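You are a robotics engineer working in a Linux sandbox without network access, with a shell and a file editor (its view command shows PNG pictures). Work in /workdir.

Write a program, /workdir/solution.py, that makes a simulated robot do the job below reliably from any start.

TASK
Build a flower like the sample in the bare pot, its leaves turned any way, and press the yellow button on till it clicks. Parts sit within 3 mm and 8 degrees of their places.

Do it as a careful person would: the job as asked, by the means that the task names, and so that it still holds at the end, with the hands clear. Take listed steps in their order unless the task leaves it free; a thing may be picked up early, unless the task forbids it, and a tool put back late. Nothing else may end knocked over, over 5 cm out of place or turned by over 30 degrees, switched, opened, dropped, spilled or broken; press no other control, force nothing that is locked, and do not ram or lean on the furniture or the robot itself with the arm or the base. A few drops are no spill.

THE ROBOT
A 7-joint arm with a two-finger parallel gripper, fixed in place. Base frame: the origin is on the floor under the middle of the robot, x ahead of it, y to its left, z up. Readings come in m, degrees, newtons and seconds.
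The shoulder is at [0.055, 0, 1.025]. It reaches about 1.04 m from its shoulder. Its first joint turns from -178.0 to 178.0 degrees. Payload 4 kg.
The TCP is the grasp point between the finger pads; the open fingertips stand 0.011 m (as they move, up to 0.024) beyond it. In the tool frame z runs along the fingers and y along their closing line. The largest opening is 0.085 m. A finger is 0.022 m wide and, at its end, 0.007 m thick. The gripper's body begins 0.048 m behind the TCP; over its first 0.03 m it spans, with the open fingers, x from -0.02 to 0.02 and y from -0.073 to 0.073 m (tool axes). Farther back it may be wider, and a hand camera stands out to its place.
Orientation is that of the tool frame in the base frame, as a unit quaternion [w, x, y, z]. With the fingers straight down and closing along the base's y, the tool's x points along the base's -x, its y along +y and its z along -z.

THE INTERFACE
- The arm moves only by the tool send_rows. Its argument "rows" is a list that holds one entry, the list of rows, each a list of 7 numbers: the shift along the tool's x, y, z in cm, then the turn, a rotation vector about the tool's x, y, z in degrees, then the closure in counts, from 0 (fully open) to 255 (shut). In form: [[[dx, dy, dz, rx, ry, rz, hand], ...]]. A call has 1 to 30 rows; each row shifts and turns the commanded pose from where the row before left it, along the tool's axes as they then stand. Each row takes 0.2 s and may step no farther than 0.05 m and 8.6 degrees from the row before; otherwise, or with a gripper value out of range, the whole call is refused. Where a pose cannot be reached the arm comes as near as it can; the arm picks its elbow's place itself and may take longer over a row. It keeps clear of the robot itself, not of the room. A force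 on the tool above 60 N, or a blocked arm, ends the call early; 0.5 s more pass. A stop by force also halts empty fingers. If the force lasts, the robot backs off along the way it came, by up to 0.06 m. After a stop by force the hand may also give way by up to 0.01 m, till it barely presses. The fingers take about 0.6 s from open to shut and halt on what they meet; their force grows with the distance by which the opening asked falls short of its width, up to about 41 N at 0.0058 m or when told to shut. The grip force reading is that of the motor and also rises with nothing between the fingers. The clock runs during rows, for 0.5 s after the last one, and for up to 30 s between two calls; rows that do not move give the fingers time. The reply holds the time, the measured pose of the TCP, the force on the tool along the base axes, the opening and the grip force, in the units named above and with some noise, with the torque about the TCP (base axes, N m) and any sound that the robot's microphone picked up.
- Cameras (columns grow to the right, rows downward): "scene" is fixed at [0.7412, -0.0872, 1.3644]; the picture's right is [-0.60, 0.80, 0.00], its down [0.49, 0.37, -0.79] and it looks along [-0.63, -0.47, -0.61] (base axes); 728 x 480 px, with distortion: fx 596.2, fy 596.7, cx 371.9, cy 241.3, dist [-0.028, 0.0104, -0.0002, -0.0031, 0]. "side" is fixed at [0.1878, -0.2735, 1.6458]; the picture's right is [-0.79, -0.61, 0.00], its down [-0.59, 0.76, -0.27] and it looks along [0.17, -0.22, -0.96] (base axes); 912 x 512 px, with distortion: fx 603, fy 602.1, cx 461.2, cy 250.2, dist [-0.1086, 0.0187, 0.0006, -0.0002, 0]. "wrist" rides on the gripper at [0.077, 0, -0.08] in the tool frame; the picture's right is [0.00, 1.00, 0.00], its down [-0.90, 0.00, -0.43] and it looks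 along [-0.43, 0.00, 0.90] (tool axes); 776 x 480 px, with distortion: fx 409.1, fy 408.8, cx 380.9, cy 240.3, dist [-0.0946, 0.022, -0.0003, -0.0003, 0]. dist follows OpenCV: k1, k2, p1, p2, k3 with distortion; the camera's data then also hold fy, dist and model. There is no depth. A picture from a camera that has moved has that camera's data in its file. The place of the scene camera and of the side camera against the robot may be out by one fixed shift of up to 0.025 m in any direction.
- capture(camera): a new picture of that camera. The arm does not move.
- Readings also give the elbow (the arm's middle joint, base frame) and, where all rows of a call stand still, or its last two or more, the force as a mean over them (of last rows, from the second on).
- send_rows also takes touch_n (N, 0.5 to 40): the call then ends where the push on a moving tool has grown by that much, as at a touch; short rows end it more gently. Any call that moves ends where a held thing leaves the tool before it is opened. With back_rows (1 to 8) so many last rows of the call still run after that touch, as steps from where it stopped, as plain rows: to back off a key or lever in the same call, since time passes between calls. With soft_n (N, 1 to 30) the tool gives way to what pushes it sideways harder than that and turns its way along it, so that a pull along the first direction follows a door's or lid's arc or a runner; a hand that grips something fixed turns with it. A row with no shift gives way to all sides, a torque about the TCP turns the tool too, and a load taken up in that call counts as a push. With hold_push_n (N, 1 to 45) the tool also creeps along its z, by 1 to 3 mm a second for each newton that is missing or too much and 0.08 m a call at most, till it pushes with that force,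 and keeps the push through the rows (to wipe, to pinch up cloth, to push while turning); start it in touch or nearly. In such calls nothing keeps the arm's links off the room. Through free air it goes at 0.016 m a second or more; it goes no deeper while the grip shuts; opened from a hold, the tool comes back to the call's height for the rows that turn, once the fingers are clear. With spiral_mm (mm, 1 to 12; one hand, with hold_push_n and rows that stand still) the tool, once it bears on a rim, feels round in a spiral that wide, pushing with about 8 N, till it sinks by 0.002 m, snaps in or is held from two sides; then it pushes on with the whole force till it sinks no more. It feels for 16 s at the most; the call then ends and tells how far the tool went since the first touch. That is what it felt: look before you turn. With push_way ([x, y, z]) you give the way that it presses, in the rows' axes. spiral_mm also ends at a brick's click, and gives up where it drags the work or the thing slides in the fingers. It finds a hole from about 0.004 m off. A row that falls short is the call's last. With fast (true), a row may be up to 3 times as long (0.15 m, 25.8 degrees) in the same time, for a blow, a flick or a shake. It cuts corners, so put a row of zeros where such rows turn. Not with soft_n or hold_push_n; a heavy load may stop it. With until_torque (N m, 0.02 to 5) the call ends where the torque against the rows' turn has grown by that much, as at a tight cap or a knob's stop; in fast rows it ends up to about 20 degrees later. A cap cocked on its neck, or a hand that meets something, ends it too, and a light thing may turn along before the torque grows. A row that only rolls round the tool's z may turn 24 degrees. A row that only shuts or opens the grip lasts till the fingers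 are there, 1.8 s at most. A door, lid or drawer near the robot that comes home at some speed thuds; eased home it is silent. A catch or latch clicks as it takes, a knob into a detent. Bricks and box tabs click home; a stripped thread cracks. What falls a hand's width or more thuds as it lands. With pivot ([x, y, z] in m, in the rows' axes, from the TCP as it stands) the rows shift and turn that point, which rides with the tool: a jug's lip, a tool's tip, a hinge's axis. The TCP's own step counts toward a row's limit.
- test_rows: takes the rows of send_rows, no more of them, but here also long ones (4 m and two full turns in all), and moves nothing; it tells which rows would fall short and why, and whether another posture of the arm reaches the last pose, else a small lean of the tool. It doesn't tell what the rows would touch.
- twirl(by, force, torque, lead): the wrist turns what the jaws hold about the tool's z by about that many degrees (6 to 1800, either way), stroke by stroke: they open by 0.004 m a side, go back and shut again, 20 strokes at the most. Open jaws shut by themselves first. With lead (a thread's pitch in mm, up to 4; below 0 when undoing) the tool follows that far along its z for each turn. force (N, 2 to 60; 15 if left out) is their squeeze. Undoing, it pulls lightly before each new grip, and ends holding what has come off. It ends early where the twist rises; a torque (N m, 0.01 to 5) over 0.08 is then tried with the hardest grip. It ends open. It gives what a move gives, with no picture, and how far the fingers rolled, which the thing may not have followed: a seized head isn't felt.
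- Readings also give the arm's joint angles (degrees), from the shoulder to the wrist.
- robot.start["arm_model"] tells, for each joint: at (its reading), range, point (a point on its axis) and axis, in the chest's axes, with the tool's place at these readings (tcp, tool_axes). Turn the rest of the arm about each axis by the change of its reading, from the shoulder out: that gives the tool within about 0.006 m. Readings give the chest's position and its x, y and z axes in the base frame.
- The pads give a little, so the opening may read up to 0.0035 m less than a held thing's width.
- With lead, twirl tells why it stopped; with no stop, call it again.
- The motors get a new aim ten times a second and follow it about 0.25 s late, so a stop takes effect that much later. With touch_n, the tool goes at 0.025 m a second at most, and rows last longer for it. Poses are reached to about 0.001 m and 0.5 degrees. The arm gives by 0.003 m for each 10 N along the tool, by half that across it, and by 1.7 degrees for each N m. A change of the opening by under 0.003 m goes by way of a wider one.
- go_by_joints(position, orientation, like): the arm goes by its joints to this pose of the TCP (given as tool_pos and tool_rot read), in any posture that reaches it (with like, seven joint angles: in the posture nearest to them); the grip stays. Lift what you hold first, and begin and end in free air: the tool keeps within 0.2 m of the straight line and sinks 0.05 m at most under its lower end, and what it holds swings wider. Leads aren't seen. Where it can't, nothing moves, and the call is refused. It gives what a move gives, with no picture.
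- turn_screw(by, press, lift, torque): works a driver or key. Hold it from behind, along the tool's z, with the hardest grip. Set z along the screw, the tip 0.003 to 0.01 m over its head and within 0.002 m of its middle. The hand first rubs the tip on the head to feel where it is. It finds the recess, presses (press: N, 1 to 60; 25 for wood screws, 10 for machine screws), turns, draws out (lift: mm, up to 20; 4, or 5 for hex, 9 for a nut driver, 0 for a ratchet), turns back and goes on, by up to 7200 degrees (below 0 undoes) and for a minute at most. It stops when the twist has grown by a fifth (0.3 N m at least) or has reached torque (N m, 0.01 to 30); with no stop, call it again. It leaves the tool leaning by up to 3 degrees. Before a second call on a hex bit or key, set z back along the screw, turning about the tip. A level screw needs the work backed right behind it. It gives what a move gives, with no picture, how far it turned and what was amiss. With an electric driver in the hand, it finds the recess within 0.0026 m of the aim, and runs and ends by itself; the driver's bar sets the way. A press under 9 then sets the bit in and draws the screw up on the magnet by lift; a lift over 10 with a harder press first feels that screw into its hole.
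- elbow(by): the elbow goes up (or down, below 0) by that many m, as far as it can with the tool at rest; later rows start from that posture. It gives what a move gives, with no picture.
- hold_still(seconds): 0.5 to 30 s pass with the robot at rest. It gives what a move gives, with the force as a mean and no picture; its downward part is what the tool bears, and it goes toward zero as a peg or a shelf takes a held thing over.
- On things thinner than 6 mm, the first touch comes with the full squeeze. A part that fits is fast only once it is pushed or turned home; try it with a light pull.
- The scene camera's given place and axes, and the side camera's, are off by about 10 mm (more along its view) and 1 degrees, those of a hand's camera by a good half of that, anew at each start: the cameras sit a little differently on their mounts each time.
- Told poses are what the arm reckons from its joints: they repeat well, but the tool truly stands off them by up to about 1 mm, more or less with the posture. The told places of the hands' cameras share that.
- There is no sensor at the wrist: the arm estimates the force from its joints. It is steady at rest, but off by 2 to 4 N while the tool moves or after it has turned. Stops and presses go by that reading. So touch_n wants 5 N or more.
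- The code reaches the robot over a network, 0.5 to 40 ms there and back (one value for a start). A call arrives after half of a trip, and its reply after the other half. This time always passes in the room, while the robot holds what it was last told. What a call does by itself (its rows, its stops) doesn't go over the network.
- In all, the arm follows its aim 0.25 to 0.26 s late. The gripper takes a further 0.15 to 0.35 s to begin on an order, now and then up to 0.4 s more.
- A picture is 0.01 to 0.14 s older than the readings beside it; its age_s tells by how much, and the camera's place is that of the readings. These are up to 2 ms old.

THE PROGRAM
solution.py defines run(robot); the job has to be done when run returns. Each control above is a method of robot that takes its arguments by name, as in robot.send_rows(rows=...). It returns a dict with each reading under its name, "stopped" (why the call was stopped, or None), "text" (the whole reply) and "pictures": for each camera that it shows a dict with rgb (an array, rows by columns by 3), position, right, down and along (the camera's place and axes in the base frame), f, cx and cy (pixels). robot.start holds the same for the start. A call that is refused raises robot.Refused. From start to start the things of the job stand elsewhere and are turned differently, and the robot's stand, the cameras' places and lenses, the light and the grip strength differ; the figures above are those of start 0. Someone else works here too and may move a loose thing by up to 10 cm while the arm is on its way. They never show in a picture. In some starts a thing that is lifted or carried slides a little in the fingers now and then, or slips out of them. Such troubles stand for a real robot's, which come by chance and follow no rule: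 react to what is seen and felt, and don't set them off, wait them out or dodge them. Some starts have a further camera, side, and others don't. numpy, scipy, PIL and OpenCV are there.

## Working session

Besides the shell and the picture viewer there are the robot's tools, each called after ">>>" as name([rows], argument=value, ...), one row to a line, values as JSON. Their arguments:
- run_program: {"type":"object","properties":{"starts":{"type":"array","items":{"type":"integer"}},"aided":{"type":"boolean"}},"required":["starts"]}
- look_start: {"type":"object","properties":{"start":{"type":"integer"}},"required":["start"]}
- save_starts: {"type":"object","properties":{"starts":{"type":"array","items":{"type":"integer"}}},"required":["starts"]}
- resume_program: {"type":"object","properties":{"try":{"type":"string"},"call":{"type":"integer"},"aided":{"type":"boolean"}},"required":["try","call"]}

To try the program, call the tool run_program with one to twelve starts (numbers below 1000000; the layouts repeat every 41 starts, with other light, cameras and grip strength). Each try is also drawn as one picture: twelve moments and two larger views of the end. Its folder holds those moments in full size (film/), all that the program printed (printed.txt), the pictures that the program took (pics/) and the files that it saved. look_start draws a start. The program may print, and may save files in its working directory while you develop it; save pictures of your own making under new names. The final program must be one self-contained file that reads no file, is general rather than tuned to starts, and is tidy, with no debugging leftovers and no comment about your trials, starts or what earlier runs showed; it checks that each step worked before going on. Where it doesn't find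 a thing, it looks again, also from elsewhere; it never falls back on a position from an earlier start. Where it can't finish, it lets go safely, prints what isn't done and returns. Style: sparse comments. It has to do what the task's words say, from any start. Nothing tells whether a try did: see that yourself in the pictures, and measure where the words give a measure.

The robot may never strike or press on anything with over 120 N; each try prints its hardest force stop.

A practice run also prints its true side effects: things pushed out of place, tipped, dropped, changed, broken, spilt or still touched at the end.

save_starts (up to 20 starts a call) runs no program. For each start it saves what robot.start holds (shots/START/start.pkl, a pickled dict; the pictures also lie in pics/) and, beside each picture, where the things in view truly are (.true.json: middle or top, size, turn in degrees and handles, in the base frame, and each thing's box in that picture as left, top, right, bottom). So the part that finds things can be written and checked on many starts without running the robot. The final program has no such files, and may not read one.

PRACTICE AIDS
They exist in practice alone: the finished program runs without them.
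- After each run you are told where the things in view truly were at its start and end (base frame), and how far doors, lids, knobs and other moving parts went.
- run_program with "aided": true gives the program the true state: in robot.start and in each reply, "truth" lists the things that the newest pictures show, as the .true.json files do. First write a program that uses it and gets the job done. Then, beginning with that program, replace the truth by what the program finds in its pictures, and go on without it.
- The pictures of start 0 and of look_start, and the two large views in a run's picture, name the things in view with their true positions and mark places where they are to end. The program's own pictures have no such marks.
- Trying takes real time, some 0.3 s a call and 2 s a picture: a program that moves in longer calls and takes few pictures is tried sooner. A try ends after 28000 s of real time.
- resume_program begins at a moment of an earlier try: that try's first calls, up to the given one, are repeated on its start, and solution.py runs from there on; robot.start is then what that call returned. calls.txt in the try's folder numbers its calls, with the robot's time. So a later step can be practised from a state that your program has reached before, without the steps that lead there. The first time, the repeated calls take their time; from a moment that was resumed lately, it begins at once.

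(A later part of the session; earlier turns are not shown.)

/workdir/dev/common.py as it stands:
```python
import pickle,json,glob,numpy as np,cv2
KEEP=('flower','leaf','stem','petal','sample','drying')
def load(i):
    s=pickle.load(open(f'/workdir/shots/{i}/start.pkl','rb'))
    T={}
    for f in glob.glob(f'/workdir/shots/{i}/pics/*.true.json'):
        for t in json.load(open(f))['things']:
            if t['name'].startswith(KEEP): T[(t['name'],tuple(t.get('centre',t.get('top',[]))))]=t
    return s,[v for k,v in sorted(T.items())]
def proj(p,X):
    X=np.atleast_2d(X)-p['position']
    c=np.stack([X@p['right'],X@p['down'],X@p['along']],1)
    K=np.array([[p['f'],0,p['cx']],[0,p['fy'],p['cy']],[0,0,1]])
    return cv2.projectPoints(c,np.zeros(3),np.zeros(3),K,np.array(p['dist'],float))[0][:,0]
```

View /workdir/view/samples.png

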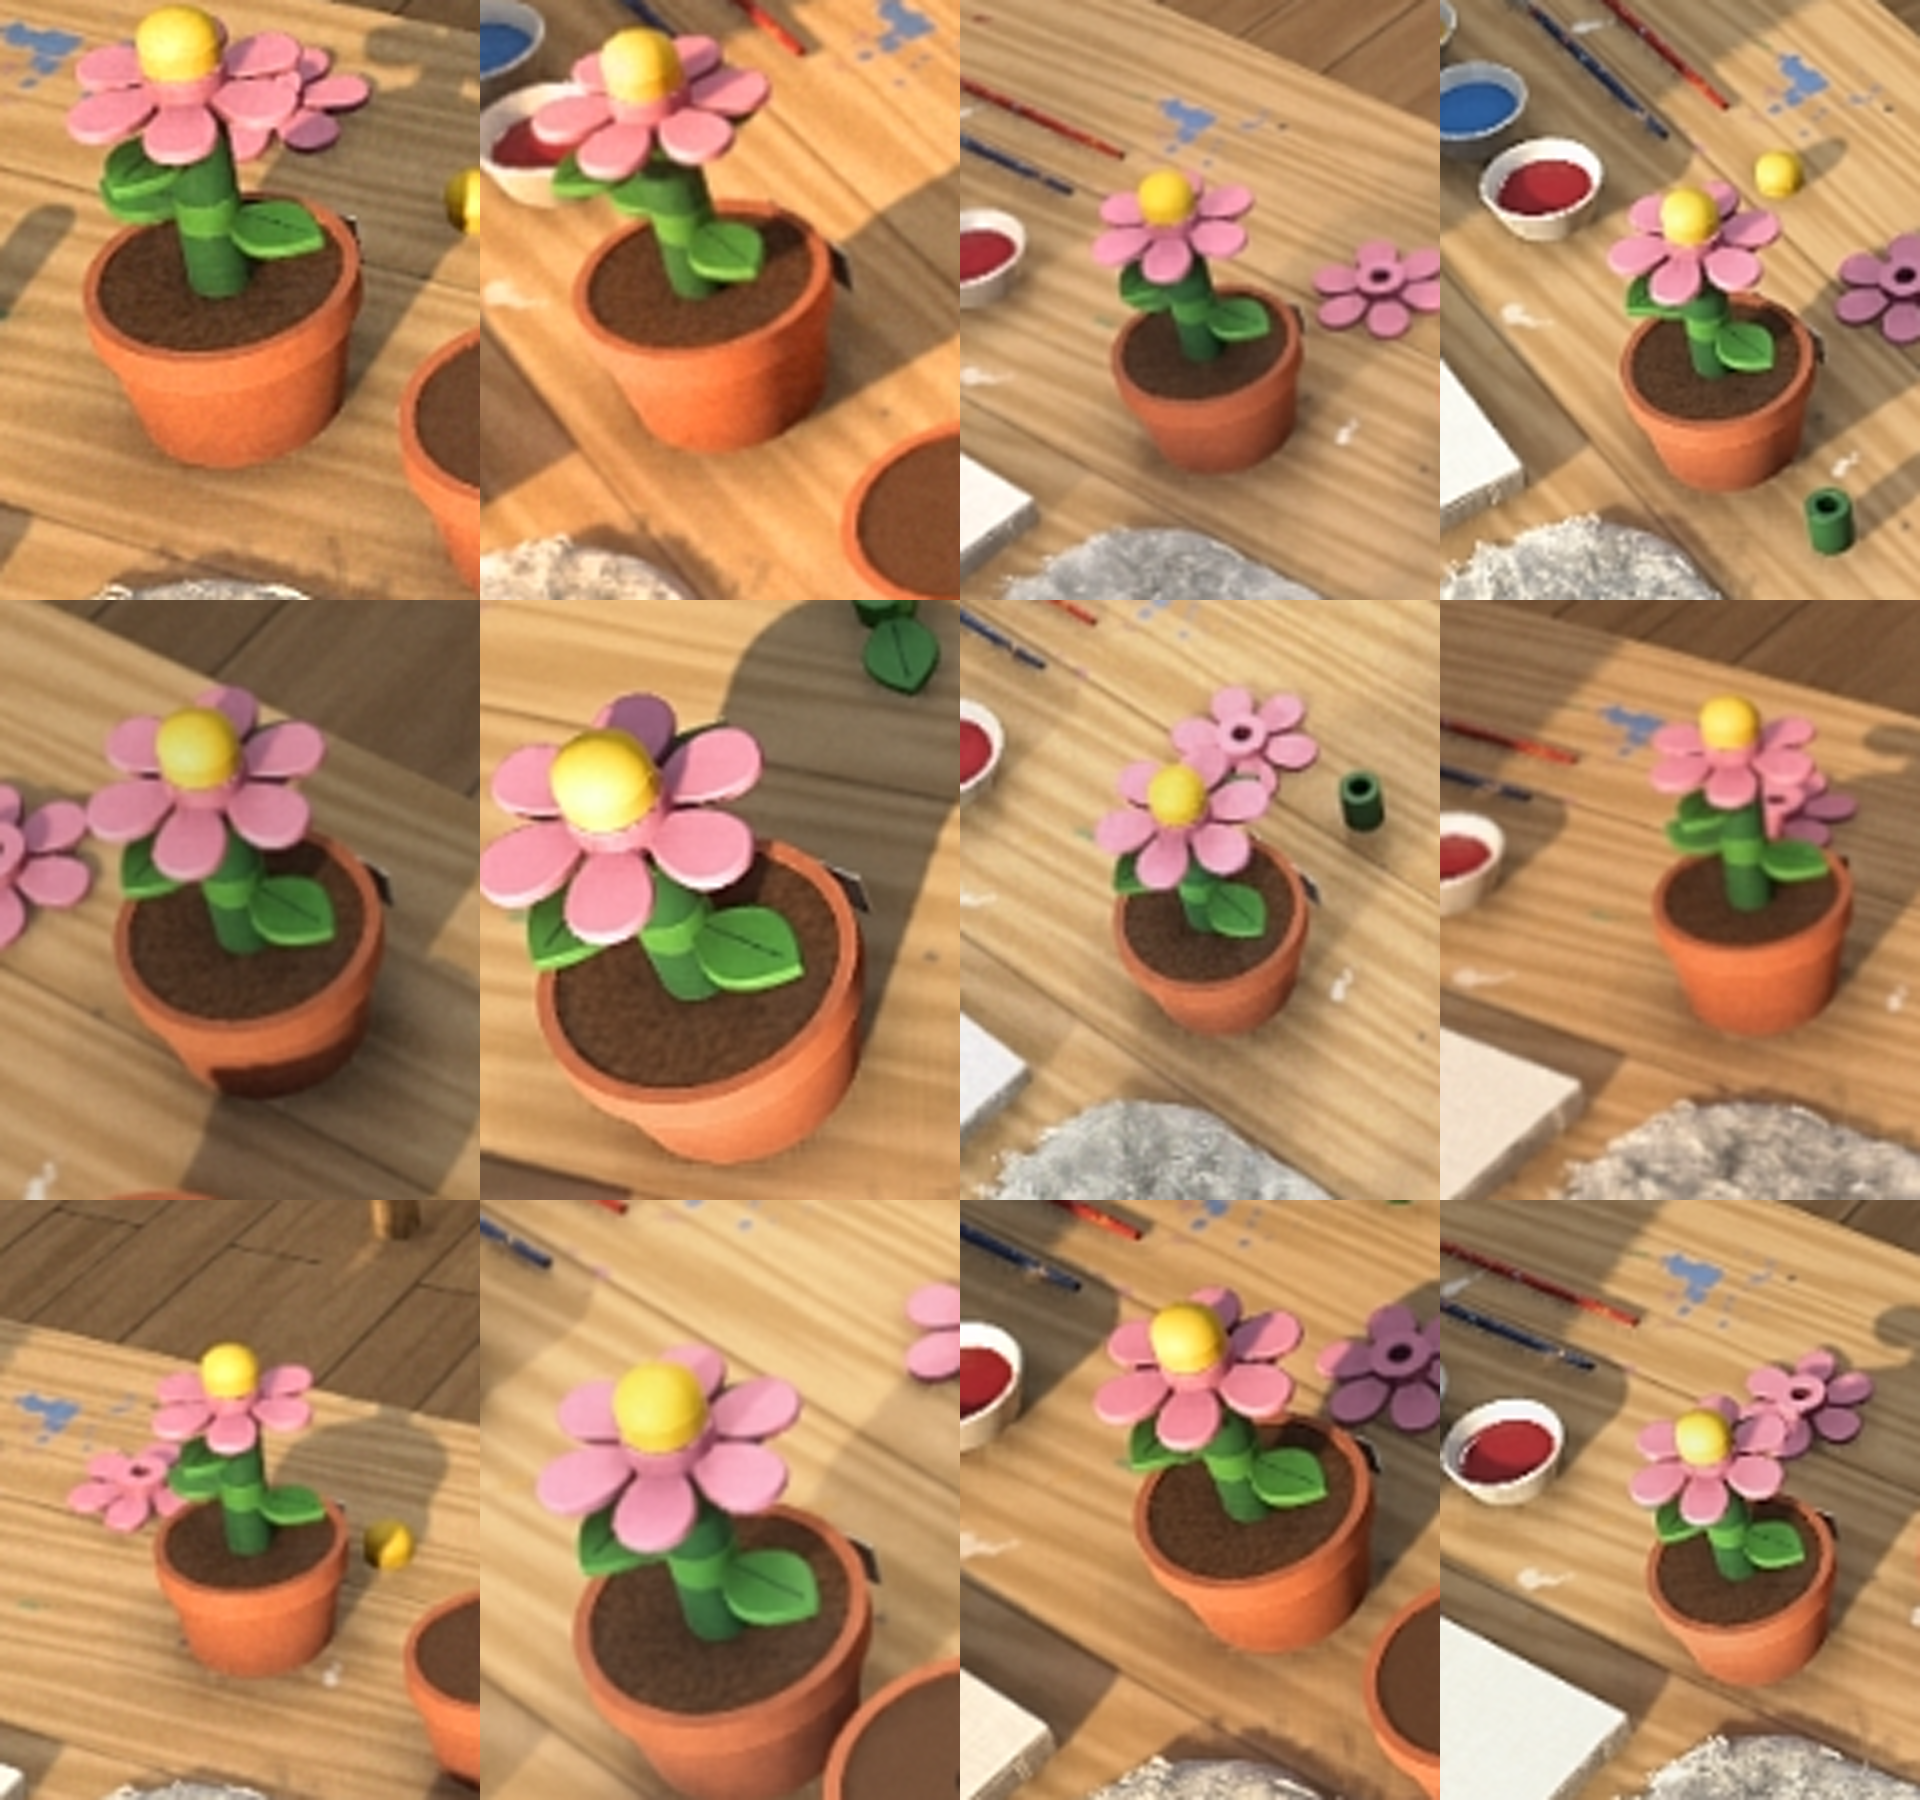

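```bash
cd /workdir; cat > dev/motion.py <<'E'
import numpy as np, cv2, pickle
from scipy.spatial.transform import Rotation as Rot
def down(yaw, tilt=0.0):
    # yaw: the direction in which the camera looks out (tool -x)
    return Rot.from_euler('z', yaw, degrees=True)*Rot.from_quat([0,1,0,0])*Rot.from_euler('y', tilt, degrees=True)
class Arm:
    def __init__(s, robot):
        s.robot=robot; s.hand=0; s.take(robot.start); s.log=[]
    def take(s,r):
        s.r=r; s.p=np.array(r['tool_pos']); w,x,y,z=r['tool_rot']; s.R=Rot.from_quat([x,y,z,w]); return r
    def rows(s,p,R,step=0.04,turn=8.0):
        d=np.array(p)-s.p; rv=(s.R.inv()*R).as_rotvec()
        n=int(max(1,np.ceil(np.linalg.norm(d)/step),np.ceil(np.degrees(np.linalg.norm(rv))/turn)))
        return [[*map(float,(s.R*Rot.from_rotvec(rv*k/n)).inv().apply(d/n)*100),*map(float,np.degrees(rv/n)),s.hand] for k in range(n)]
    def go(s,p,R=None,step=0.04,still=0,**kw):
        rows=s.rows(p,s.R if R is None else R,step)+[[0,0,0,0,0,0,s.hand]]*still
        for k in range(0,len(rows),30):
            s.take(s.robot.send_rows(rows=[rows[k:k+30]],**kw))
            if s.r['stopped']: break
        return s.r
    def grip(s,h):
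        s.hand=h; return s.take(s.robot.send_rows(rows=[[[0,0,0,0,0,0,h]]]))
    def shot(s,tag,cam='wrist'):
        r=s.take(s.robot.capture(camera=cam)); s.log.append((tag,r)); cv2.imwrite(f'x_{len(s.log):02d}_{tag}.png',r['pictures'][cam]['rgb'][...,::-1]); return r
    def show(s,tag=''):
        r=s.r; print(tag,r['time_s'],r['tool_pos'],r['tool_rot'],'F',r['wrist_force'],'M',r['moment'],'gap',r['finger_gap'],r['finger_force'],r['stopped'],r.get('sound'),list(r.get('pictures',{})))
    def save(s): pickle.dump(s.log,open('log.pkl','wb'))
E
cat dev/motion.py > solution.py; cat >> solution.py <<'E'
def run(robot):
    a=Arm(robot)
    T=robot.start['truth']
    print(type(T), [t['name'] for t in T])
    g=lambda n:[np.array(t['centre']) for t in T if t['name']==n]
    pot=g('flower pot')[0]
    r=a.go([pot[0],pot[1],1.03],down(0)); print(r['text']); print({k:v for k,v in r.items() if k not in('pictures','text','truth')}, list(r['pictures']))
    a.shot('over')
    for n in ['flower pot','flower stem','stem bead','leaf pair','petal ring','flower button']:
        c=g(n)[0]
        top={'flower pot':0.816,'flower stem':0.898,'stem bead':.786}.get(n,0.775)
        a.go([a.p[0],a.p[1],1.0]); a.go([c[0],c[1],1.0],down(0))
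        a.go([c[0],c[1],top+0.035],down(0)); a.show(n); a.shot(n.split()[-1])
    a.go([a.p[0],a.p[1],1.0])
    for h in (100,180,220,255,0):
        a.grip(h); a.show(h); a.shot(f'h{h}')
    s=g('sample flower')[0]
    a.go([s[0]-0.1,s[1],1.0],down(0))
    R=down(0,-45)
    a.go([s[0]-0.1,s[1],0.93],R); a.show(); a.shot('sample')
    a.save()
E
```

```text
(no output)
```

>>> run_program(starts=[9], aided=true)

```text
start 9: the program crashed; ended at 1 s after 2 calls; force stops 0; side effects: none; picture: runs/005_start9/film.png
truly, at the start (base frame, m): flower pot middle [0.44, -0.317, 0.788], turned 69.0 degrees; flower stem middle [0.482, -0.174, 0.833], turned -101.0 degrees; stem bead middle [0.327, -0.112, 0.773], turned -20.0 degrees; leaf pair middle [0.316, -0.226, 0.766], turned 17.0 degrees; stem bead middle [0.318, -0.385, 0.773], turned 127.0 degrees; leaf pair middle [0.463, -0.041, 0.766], turned 135.0 degrees; petal ring middle [0.384, -0.48, 0.766], turned 169.0 degrees; flower button middle [0.291, -0.464, 0.769], turned -100.0 degrees; drying block middle [0.482, -0.174, 0.774], turned -101.0 degrees; sample flower middle [0.506, -0.478, 0.843], turned -81.0 degrees; flat paintbrush middle [0.628, -0.247, 0.772], turned 0.0 degrees
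truly, at the end (base frame, m): flower pot middle [0.44, -0.317, 0.788], turned 69.0 degrees; flower stem middle [0.482, -0.174, 0.833], turned -101.0 degrees; stem bead middle [0.327, -0.112, 0.773], turned -20.0 degrees; leaf pair middle [0.316, -0.226, 0.766], turned 17.0 degrees; stem bead middle [0.318, -0.385, 0.773], turned 127.0 degrees; leaf pair middle [0.463, -0.041, 0.766], turned 135.0 degrees; petal ring middle [0.384, -0.48, 0.766], turned 169.0 degrees; flower button middle [0.291, -0.464, 0.769], turned -100.0 degrees; sample flower middle [0.506, -0.478, 0.843], turned -81.0 degrees; drying block middle [0.482, -0.174, 0.774], turned -101.0 degrees; flat paintbrush middle [0.628, -0.247, 0.772], turned 0.0 degrees; clay heart middle [0.694, -0.166, 0.774], turned 180.0 degrees; clay flower middle [0.749, -0.269, 0.789], turned 180.0 degrees; silver bottle flip lid middle [0.821, -0.28, 0.872], turned to -0.0 degrees (shut 0.0, open 150.0); paint cap middle [0.821, -0.281, 0.861], turned 180.0 degrees; silver paint bottle middle [0.821, -0.281, 0.819], turned 180.0 degrees
truly, parts that move: silver bottle flip lid turns from 0 (shut) to 150 (open) degrees: -0 at the start, -0 to -0 on the way, -0 at the end
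<class 'list'> ['flower pot', 'flower stem', 'stem bead', 'leaf pair', 'stem bead', 'leaf pair', 'petal ring', 'flower button', 'drying block', 'sample flower', 'flat paintbrush']
time_s: 1.2
tool_pos: [0.4407, -0.317, 1.0298]
tool_rot: [-0.002, 0.001, 1.0, 0.0]
wrist_force: [-0.1, 0.5, -0.1]
moment: [-0.16, 0.13, 0.19]
finger_gap: 0.0851
finger_force: 0.0
joint angles: [-37.1, 26.4, 4.5, 75.0, -2.0, 78.8, -138.5]
elbow: [0.206, -0.118, 1.4009]
joints allow a turn about the tool's z of: [40.0, -360.0]
chest position: [0.0001, -0.0002, 1.0247]
chest axes: [[1.0, 0.0, 0.0], [0.0, 1.0, 0.0], [0.0, 0.0, 1.0]]
{'stopped': None, 'time_s': 1.2, 'tool_pos': [0.4407, -0.317, 1.0298], 'tool_rot': [-0.002, 0.001, 1.0, 0.0], 'wrist_force': [-0.1, 0.5, -0.1], 'moment': [-0.16, 0.13, 0.19], 'finger_gap': 0.0851, 'finger_force': 0.0, 'joint angles': [-37.1, 26.4, 4.5, 75.0, -2.0, 78.8, -138.5], 'elbow': [0.206, -0.118, 1.4009], "joints allow a turn about the tool's z of": [40.0, -360.0], 'chest position': [0.0001, -0.0002, 1.0247], 'chest axes': [[1.0, 0.0, 0.0], [0.0, 1.0, 0.0], [0.0, 0.0, 1.0]]} []
Traceback (most recent call last):
  File "solution.py", line 35, in run
    a.shot('over')
    ~~~~~~^^^^^^^^
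  File "solution.py", line 24, in shot
    r=s.take(s.robot.capture(camera=cam)); s.log.append((tag,r)); cv2.imwrite(f'x_{len(s.log):02d}_{tag}.png',r['pictures'][cam]['rgb'][...,::-1]); return r
  File "solution.py", line 10, in take
    s.r=r; s.p=np.array(r['tool_pos']); w,x,y,z=r['tool_rot']; s.R=Rot.from_quat([x,y,z,w]); return r
                        ~^^^^^^^^^^^^
KeyError: 'tool_pos'
```

View /workdir/view/scenes9.png

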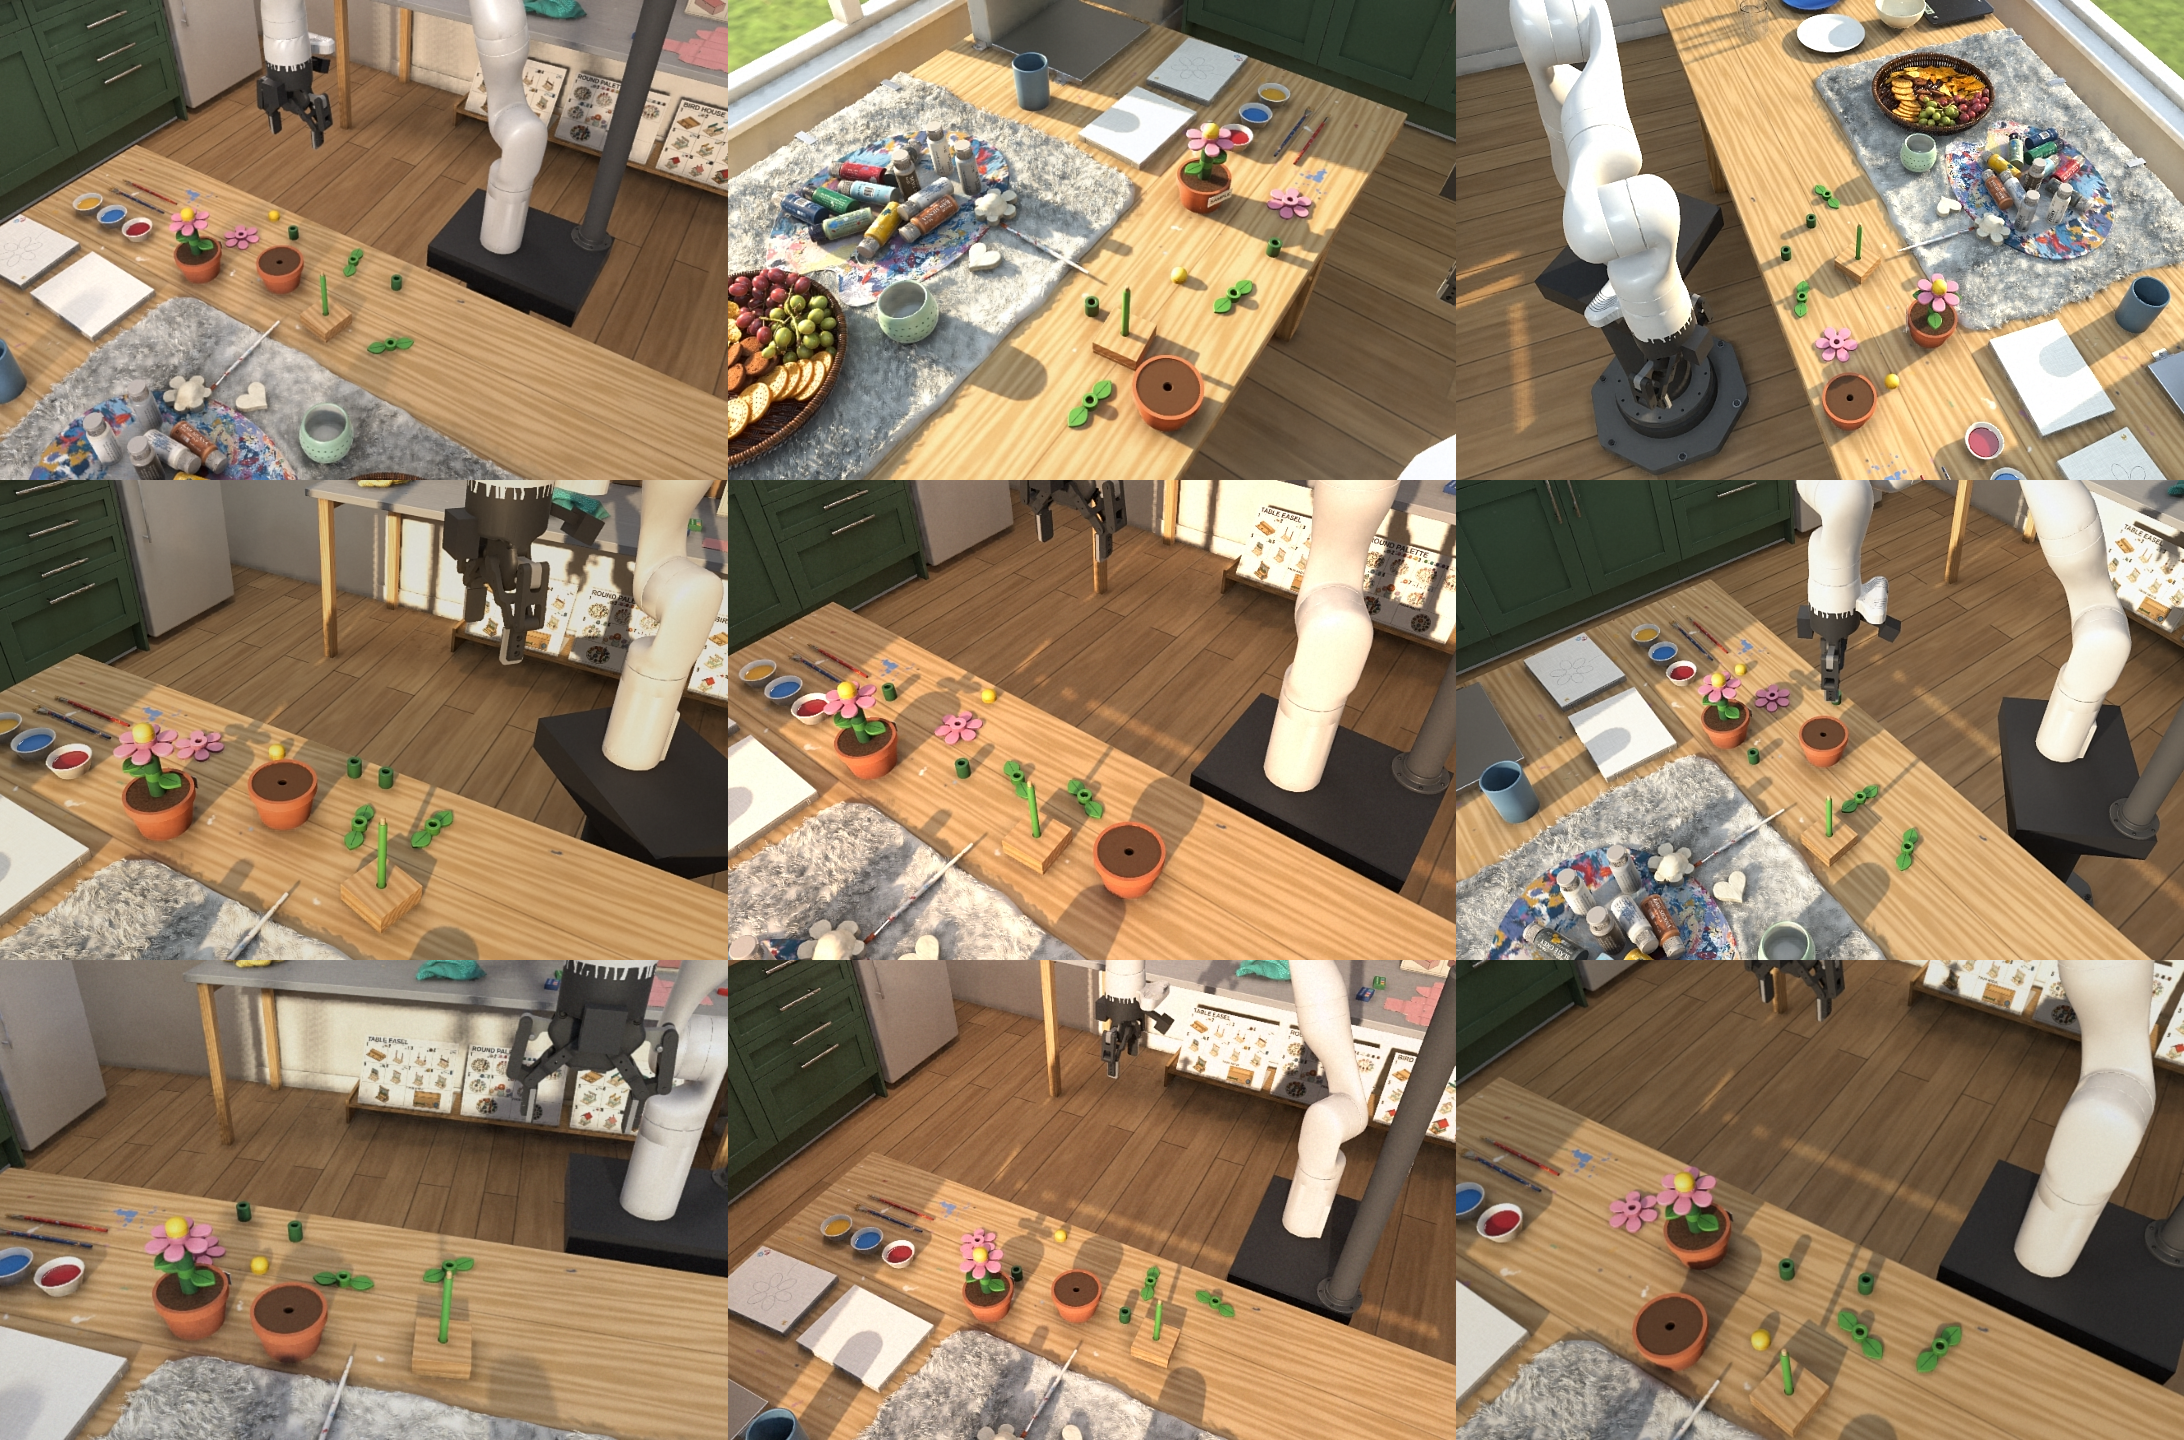

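```bash
cd /workdir; sed -i "s/r=s.take(s.robot.capture(camera=cam)); s.log.append((tag,r))/r=s.robot.capture(camera=cam); s.log.append((tag,r,s.r))/" dev/motion.py solution.py; sed -i "s/    a.shot('over')/    r=a.shot('over'); print({k:v for k,v in r.items() if k not in('pictures','truth')})/" solution.py
```

```text
(no output)
```

>>> run_program(starts=[9], aided=true)

```text
start 9: the program ran to its end; ended at 37 s after 40 calls; force stops 0; side effects: none; picture: runs/006_start9/film.png
truly, at the start (base frame, m): flower pot middle [0.44, -0.317, 0.788], turned 69.0 degrees; flower stem middle [0.482, -0.174, 0.833], turned -101.0 degrees; stem bead middle [0.327, -0.112, 0.773], turned -20.0 degrees; leaf pair middle [0.316, -0.226, 0.766], turned 17.0 degrees; stem bead middle [0.318, -0.385, 0.773], turned 127.0 degrees; leaf pair middle [0.463, -0.041, 0.766], turned 135.0 degrees; petal ring middle [0.384, -0.48, 0.766], turned 169.0 degrees; flower button middle [0.291, -0.464, 0.769], turned -100.0 degrees; drying block middle [0.482, -0.174, 0.774], turned -101.0 degrees; sample flower middle [0.506, -0.478, 0.843], turned -81.0 degrees; flat paintbrush middle [0.628, -0.247, 0.772], turned 0.0 degrees
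truly, at the end (base frame, m): flower pot middle [0.373, -0.299, 0.788], turned 68.0 degrees; flower stem middle [0.482, -0.174, 0.833], turned -101.0 degrees; stem bead middle [0.327, -0.112, 0.773], turned -20.0 degrees; leaf pair middle [0.316, -0.226, 0.766], turned 17.0 degrees; stem bead middle [0.318, -0.385, 0.773], turned 127.0 degrees; leaf pair middle [0.463, -0.041, 0.766], turned 135.0 degrees; petal ring middle [0.384, -0.48, 0.766], turned 169.0 degrees; flower button middle [0.291, -0.464, 0.769], turned -100.0 degrees; sample flower middle [0.506, -0.478, 0.843], turned -81.0 degrees; red paint dish middle [0.5, -0.68, 0.773], turned 180.0 degrees; blue paint dish middle [0.5, -0.765, 0.773], turned 180.0 degrees; blank canvas middle [0.68, -0.61, 0.768], turned -92.0 degrees; fine paintbrush middle [0.38, -0.783, 0.764], turned -89.0 degrees; drying block middle [0.482, -0.174, 0.774], turned -101.0 degrees; flat paintbrush middle [0.628, -0.247, 0.772], turned 0.0 degrees; wide paintbrush middle [0.42, -0.783, 0.764], turned -89.0 degrees
truly, parts that move: silver bottle flip lid turns from 0 (shut) to 150 (open) degrees: -0 at the start, -0 to -0 on the way, -0 at the end
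l_rot: [-0.002, 0.001, 1.0, 0.0]
wrist_force: [-0.3, 0.5, -0.2]
moment: [-0.11, 0.1, 0.25]
finger_gap: 0.0851
finger_force: 0.0
joint angles: [-37.2, 26.4, 4.5, 75.1, -1.9, 78.7, -138.5]
elbow: [0.206, -0.118, 1.4009]
joints allow a turn about the tool's z of: [40.0, -360.0]
chest position: [0.0001, -0.0002, 1.0247]
chest axes: [[1.0, 0.0, 0.0], [0.0, 1.0, 0.0], [0.0, 0.0, 1.0]]
{'stopped': None, 'time_s': 1.1, 'tool_pos': [0.4399, -0.3171, 1.0294], 'tool_rot': [-0.002, 0.001, 1.0, 0.0], 'wrist_force': [-0.3, 0.5, -0.2], 'moment': [-0.11, 0.1, 0.25], 'finger_gap': 0.0851, 'finger_force': 0.0, 'joint angles': [-37.2, 26.4, 4.5, 75.1, -1.9, 78.7, -138.5], 'elbow': [0.206, -0.118, 1.4009], "joints allow a turn about the tool's z of": [40.0, -360.0], 'chest position': [0.0001, -0.0002, 1.0247], 'chest axes': [[1.0, 0.0, 0.0], [0.0, 1.0, 0.0], [0.0, 0.0, 1.0]]} []
{'stopped': None, 'text': 'taken', 'taken': ''}
flower pot 4.0 [0.4404, -0.3174, 0.8505] [0.0, -0.003, 1.0, -0.001] F [0.0, -0.2, 0.3] M [-0.3, 0.01, 0.06] gap 0.0851 0.2 None None []
flower stem 7.5 [0.4822, -0.174, 0.9316] [-0.002, 0.002, 1.0, 0.002] F [0.8, -0.3, -0.4] M [0.07, 0.05, 0.16] gap 0.0851 0.0 None None []
stem bead 11.6 [0.3264, -0.1129, 0.8217] [-0.003, 0.002, 1.0, 0.002] F [0.6, -0.3, 0.9] M [-0.09, 0.1, 0.1] gap 0.0851 0.0 None None []
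leaf pair 16.6 [0.3144, -0.2265, 0.81] [-0.001, 0.001, 1.0, 0.0] F [0.6, 0.2, 0.2] M [0.05, 0.31, 0.02] gap 0.0851 0.0 None None []
petal ring 22.3 [0.3836, -0.4805, 0.8096] [-0.001, -0.001, 1.0, 0.0] F [0.1, -0.6, -0.9] M [0.08, 0.0, 0.16] gap 0.0851 0.1 None None []
flower button 26.5 [0.2916, -0.464, 0.8101] [0.0, -0.001, 1.0, -0.001] F [0.2, -0.7, 0.7] M [-0.17, -0.05, 0.06] gap 0.0851 0.1 None None []
100 29.4 [0.2915, -0.4649, 1.0007] [0.0, 0.0, 1.0, 0.0] F [-0.3, -0.1, 0.1] M [-0.01, -0.17, 0.16] gap 0.0521 0.0 None None []
180 30.7 [0.2915, -0.4649, 1.0007] [0.0, 0.0, 1.0, 0.0] F [-0.6, -0.1, 0.3] M [-0.01, -0.21, 0.2] gap 0.0252 0.1 None None []
220 31.7 [0.2915, -0.4649, 1.0007] [0.0, 0.0, 1.0, 0.0] F [-0.3, 0.0, 0.2] M [-0.03, -0.16, 0.21] gap 0.012 0.1 None None []
255 32.8 [0.2915, -0.4649, 1.0007] [0.0, 0.0, 1.0, 0.0] F [-0.3, 0.0, 0.3] M [-0.06, -0.19, 0.19] gap 0.0 17.1 None None []
0 34.4 [0.2915, -0.4649, 1.0007] [0.0, 0.0, 1.0, 0.0] F [-0.4, -0.1, 0.1] M [-0.03, -0.18, 0.19] gap 0.0851 0.0 None None []
 37.4 [0.4059, -0.4788, 0.9307] [0.385, 0.002, 0.923, -0.002] F [-0.3, -1.2, -1.3] M [0.36, -0.25, 0.04] gap 0.0851 0.0 None None []
```

```bash
cd /workdir; ls runs/006_start9 runs/006_start9/pics; cat runs/006_start9/calls.txt | head -12 | cut -c1-200; cat > dev/mont.py <<'E'
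import sys,cv2,numpy as np
out,cols,scale=sys.argv[1],int(sys.argv[2]),float(sys.argv[3])
g=[cv2.imread(f) for f in sys.argv[4:]]
h=max(x.shape[0] for x in g); w=max(x.shape[1] for x in g)
g=[cv2.copyMakeBorder(x,0,h-x.shape[0],0,w-x.shape[1],0) for x in g]
while len(g)%cols: g.append(np.zeros_like(g[0]))
m=np.vstack([np.hstack(g[r:r+cols]) for r in range(0,len(g),cols)])
cv2.imwrite(out,cv2.resize(m,None,fx=scale,fy=scale,interpolation=cv2.INTER_AREA if scale<1 else cv2.INTER_CUBIC))
E
cd runs/006_start9; python3 ../../dev/mont.py ../../view/a.png 2 1 x_01* x_02* x_03* x_04* x_05* x_06*;  python3 ../../dev/mont.py ../../view/b.png 2 1 x_07* x_09* x_11* x_13*
```

```text
runs/006_start9:
calls.txt
film
film.png
log.pkl
pics
printed.txt
solution.py
x_01_over.png
x_02_pot.png
x_03_stem.png
x_04_bead.png
x_05_pair.png
x_06_ring.png
x_07_button.png
x_08_h100.png
x_09_h180.png
x_10_h220.png
x_11_h255.png
x_12_h0.png
x_13_sample.png

runs/006_start9/pics:
000_scene.json
000_scene.png
000_side.json
000_side.png
000_wrist.json
000_wrist.png
002_wrist.json
002_wrist.png
006_wrist.json
006_wrist.png
011_wrist.json
011_wrist.png
016_wrist.json
016_wrist.png
020_wrist.json
020_wrist.png
025_wrist.json
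025_wrist.png
030_wrist.json
030_wrist.png
034_wrist.json
034_wrist.png
036_wrist.json
036_wrist.png
038_wrist.json
038_wrist.png
040_wrist.json
040_wrist.png
043_wrist.json
043_wrist.png
046_wrist.json
046_wrist.png
1 1.1 s send_rows
2 1.2 s capture
3 1.9 s send_rows
4 2.6 s send_rows
5 4.0 s send_rows
6 4.0 s capture
7 5.3 s send_rows
8 6.6 s send_rows
9 7.5 s send_rows
10 7.6 s capture
11 8.6 s send_rows
12 10.1 s send_rows
```

View /workdir/view/a.png

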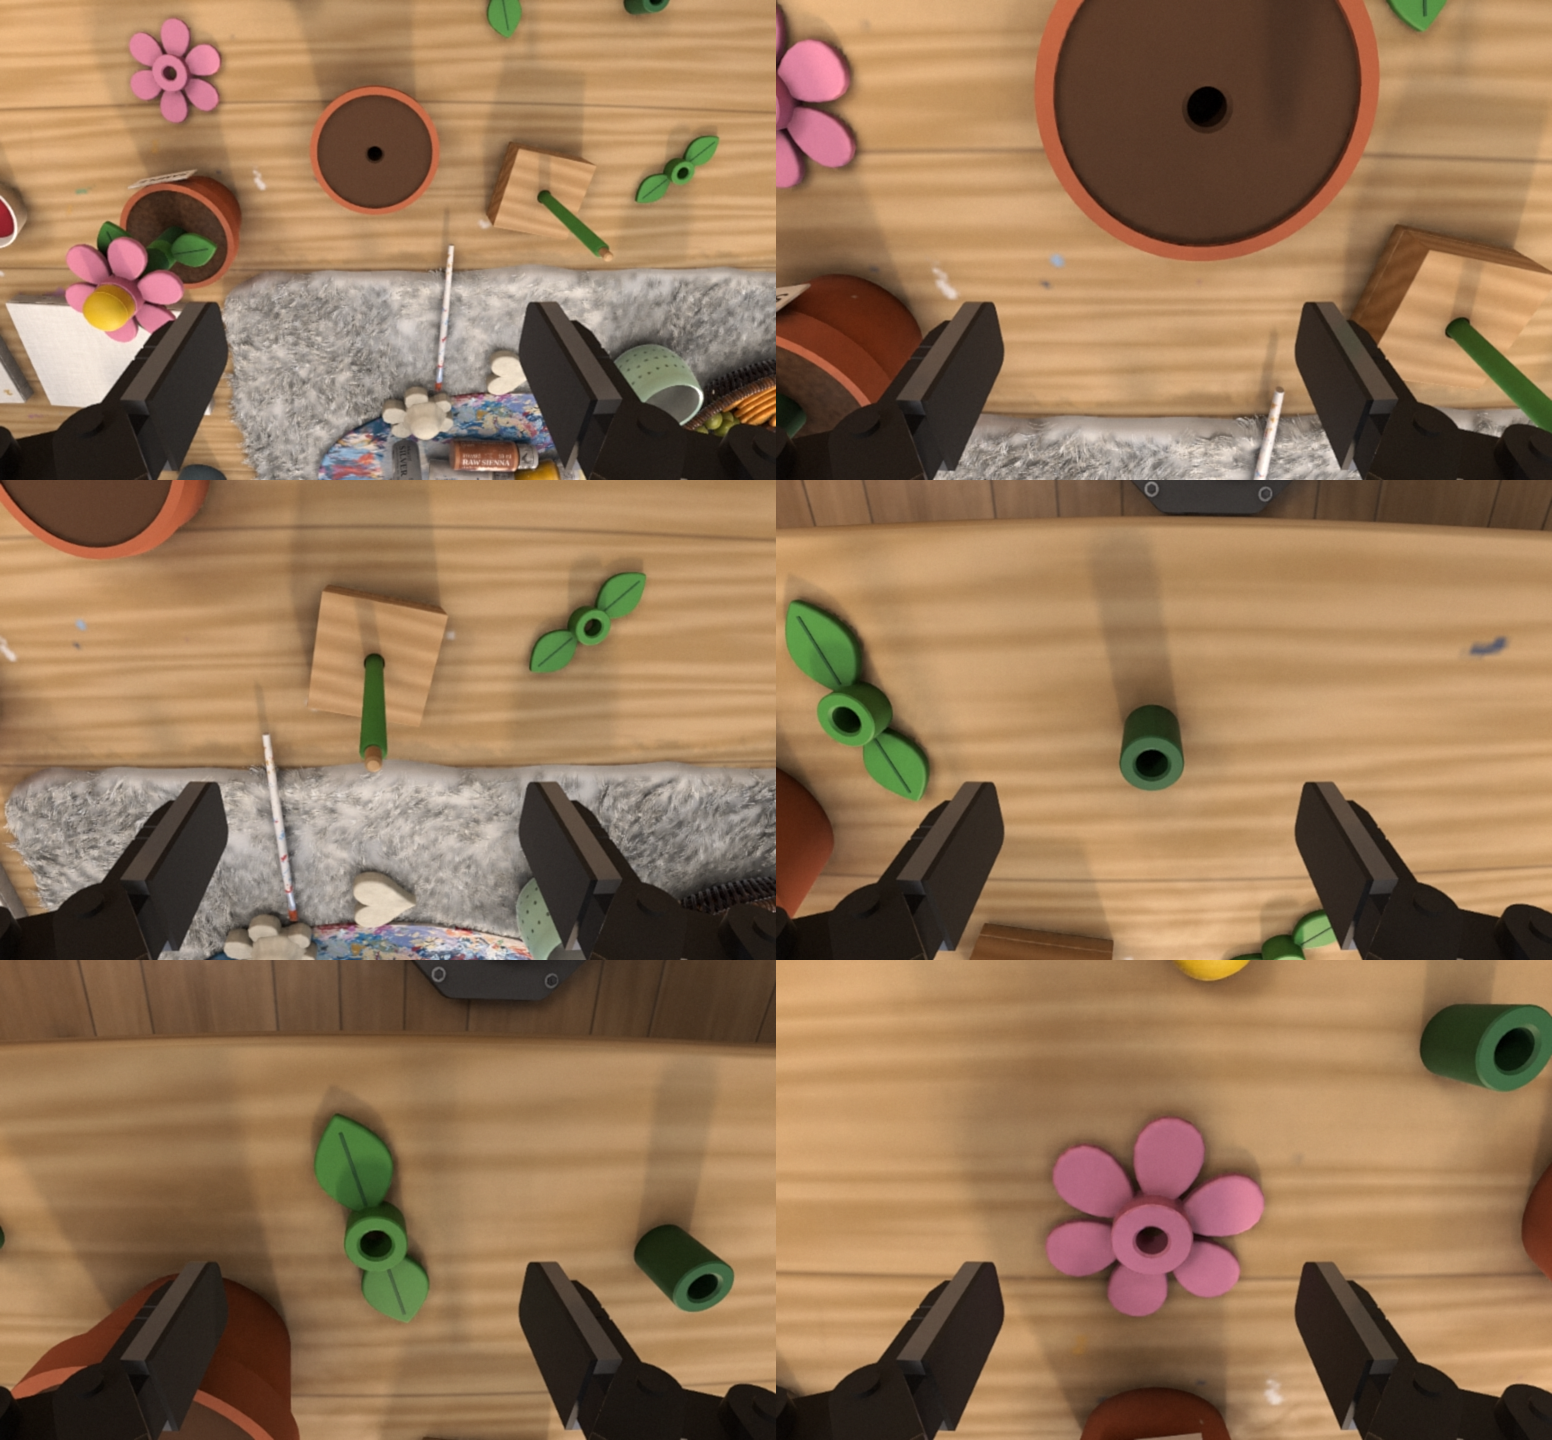

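View /workdir/view/b.png

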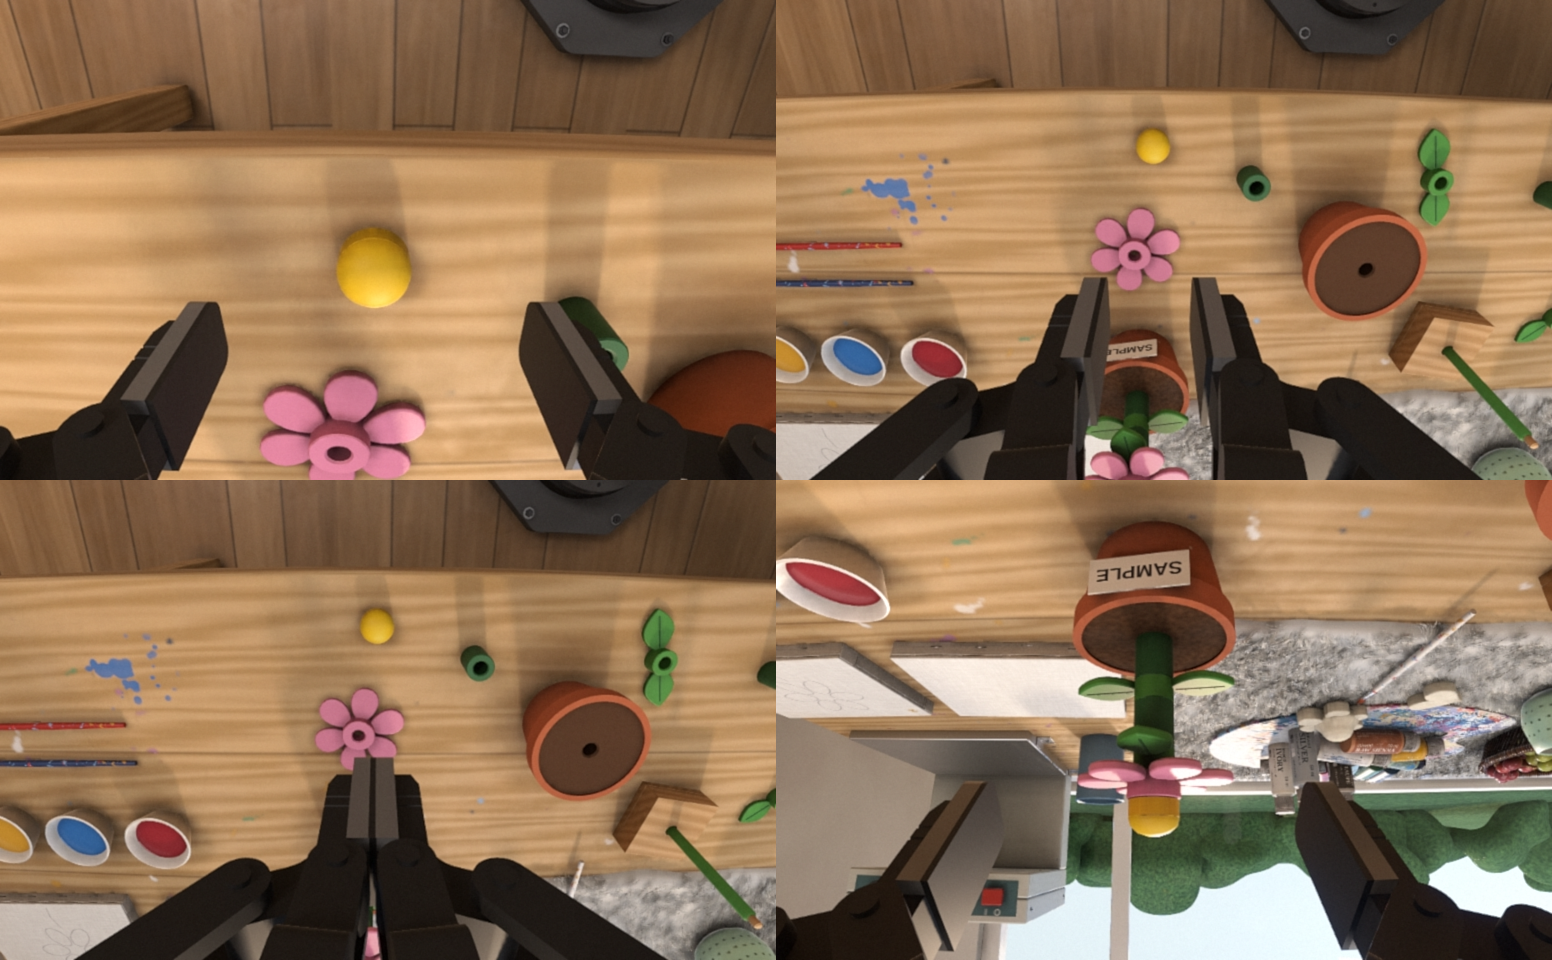

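```bash
cd /workdir; cat > dev/m1.py <<'E'
import sys;sys.path.insert(0,'dev')
from common import *
L=pickle.load(open('runs/006_start9/log.pkl','rb'))
def crop(k,u,v,r,s):
    im=L[k][1]['pictures']['wrist']['rgb']
    return cv2.resize(im[v-r:v+r,u-r:u+r],None,fx=s,fy=s,interpolation=cv2.INTER_CUBIC)
g=[crop(1,431,108,50,5),crop(2,374,270,50,5),crop(3,375,270,50,5),crop(4,375,280,50,5),crop(5,376,277,50,5),crop(6,374,268,50,5)]
m=np.vstack([np.hstack(g[:3]),np.hstack(g[3:])])
m=(255*(m/255.)**0.7).astype(np.uint8)
cv2.imwrite('view/a.png',m[...,::-1])
for k in range(1,7):
    p=L[k][1]['pictures']['wrist']; print(L[k][0],p['position'],p['along'],p['age_s'],L[k][2]['tool_pos'])
print([ (t['name'],t['size']) for t in L[0][1]['truth']])
E
python3 dev/m1.py
```

```text
pot [ 0.3637 -0.3176  0.9305] [ 0.4288  0.0016 -0.9034] 0.029 [0.4404, -0.3174, 0.8505]
stem [ 0.4058 -0.1736  1.012 ] [ 0.4264  0.0026 -0.9046] 0.037 [0.4822, -0.174, 0.9316]
bead [ 0.2497 -0.1126  0.9021] [ 0.4237  0.0028 -0.9057] 0.019 [0.3264, -0.1129, 0.8217]
pair [ 0.2377 -0.2259  0.8902] [ 4.275e-01 -7.000e-04 -9.040e-01] 0.038 [0.3144, -0.2265, 0.81]
ring [ 0.3069 -0.4804  0.8895] [ 0.4277  0.0011 -0.9039] 0.044 [0.3836, -0.4805, 0.8096]
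button [ 0.2145 -0.4638  0.8902] [ 4.303e-01 -4.000e-04 -9.027e-01] 0.016 [0.2916, -0.464, 0.8101]Traceback (most recent call last):
  File "/workdir/dev/m1.py", line 13, in <module>
    print([ (t['name'],t['size']) for t in L[0][1]['truth']])
                       ~^^^^^^^^
KeyError: 'size'
```

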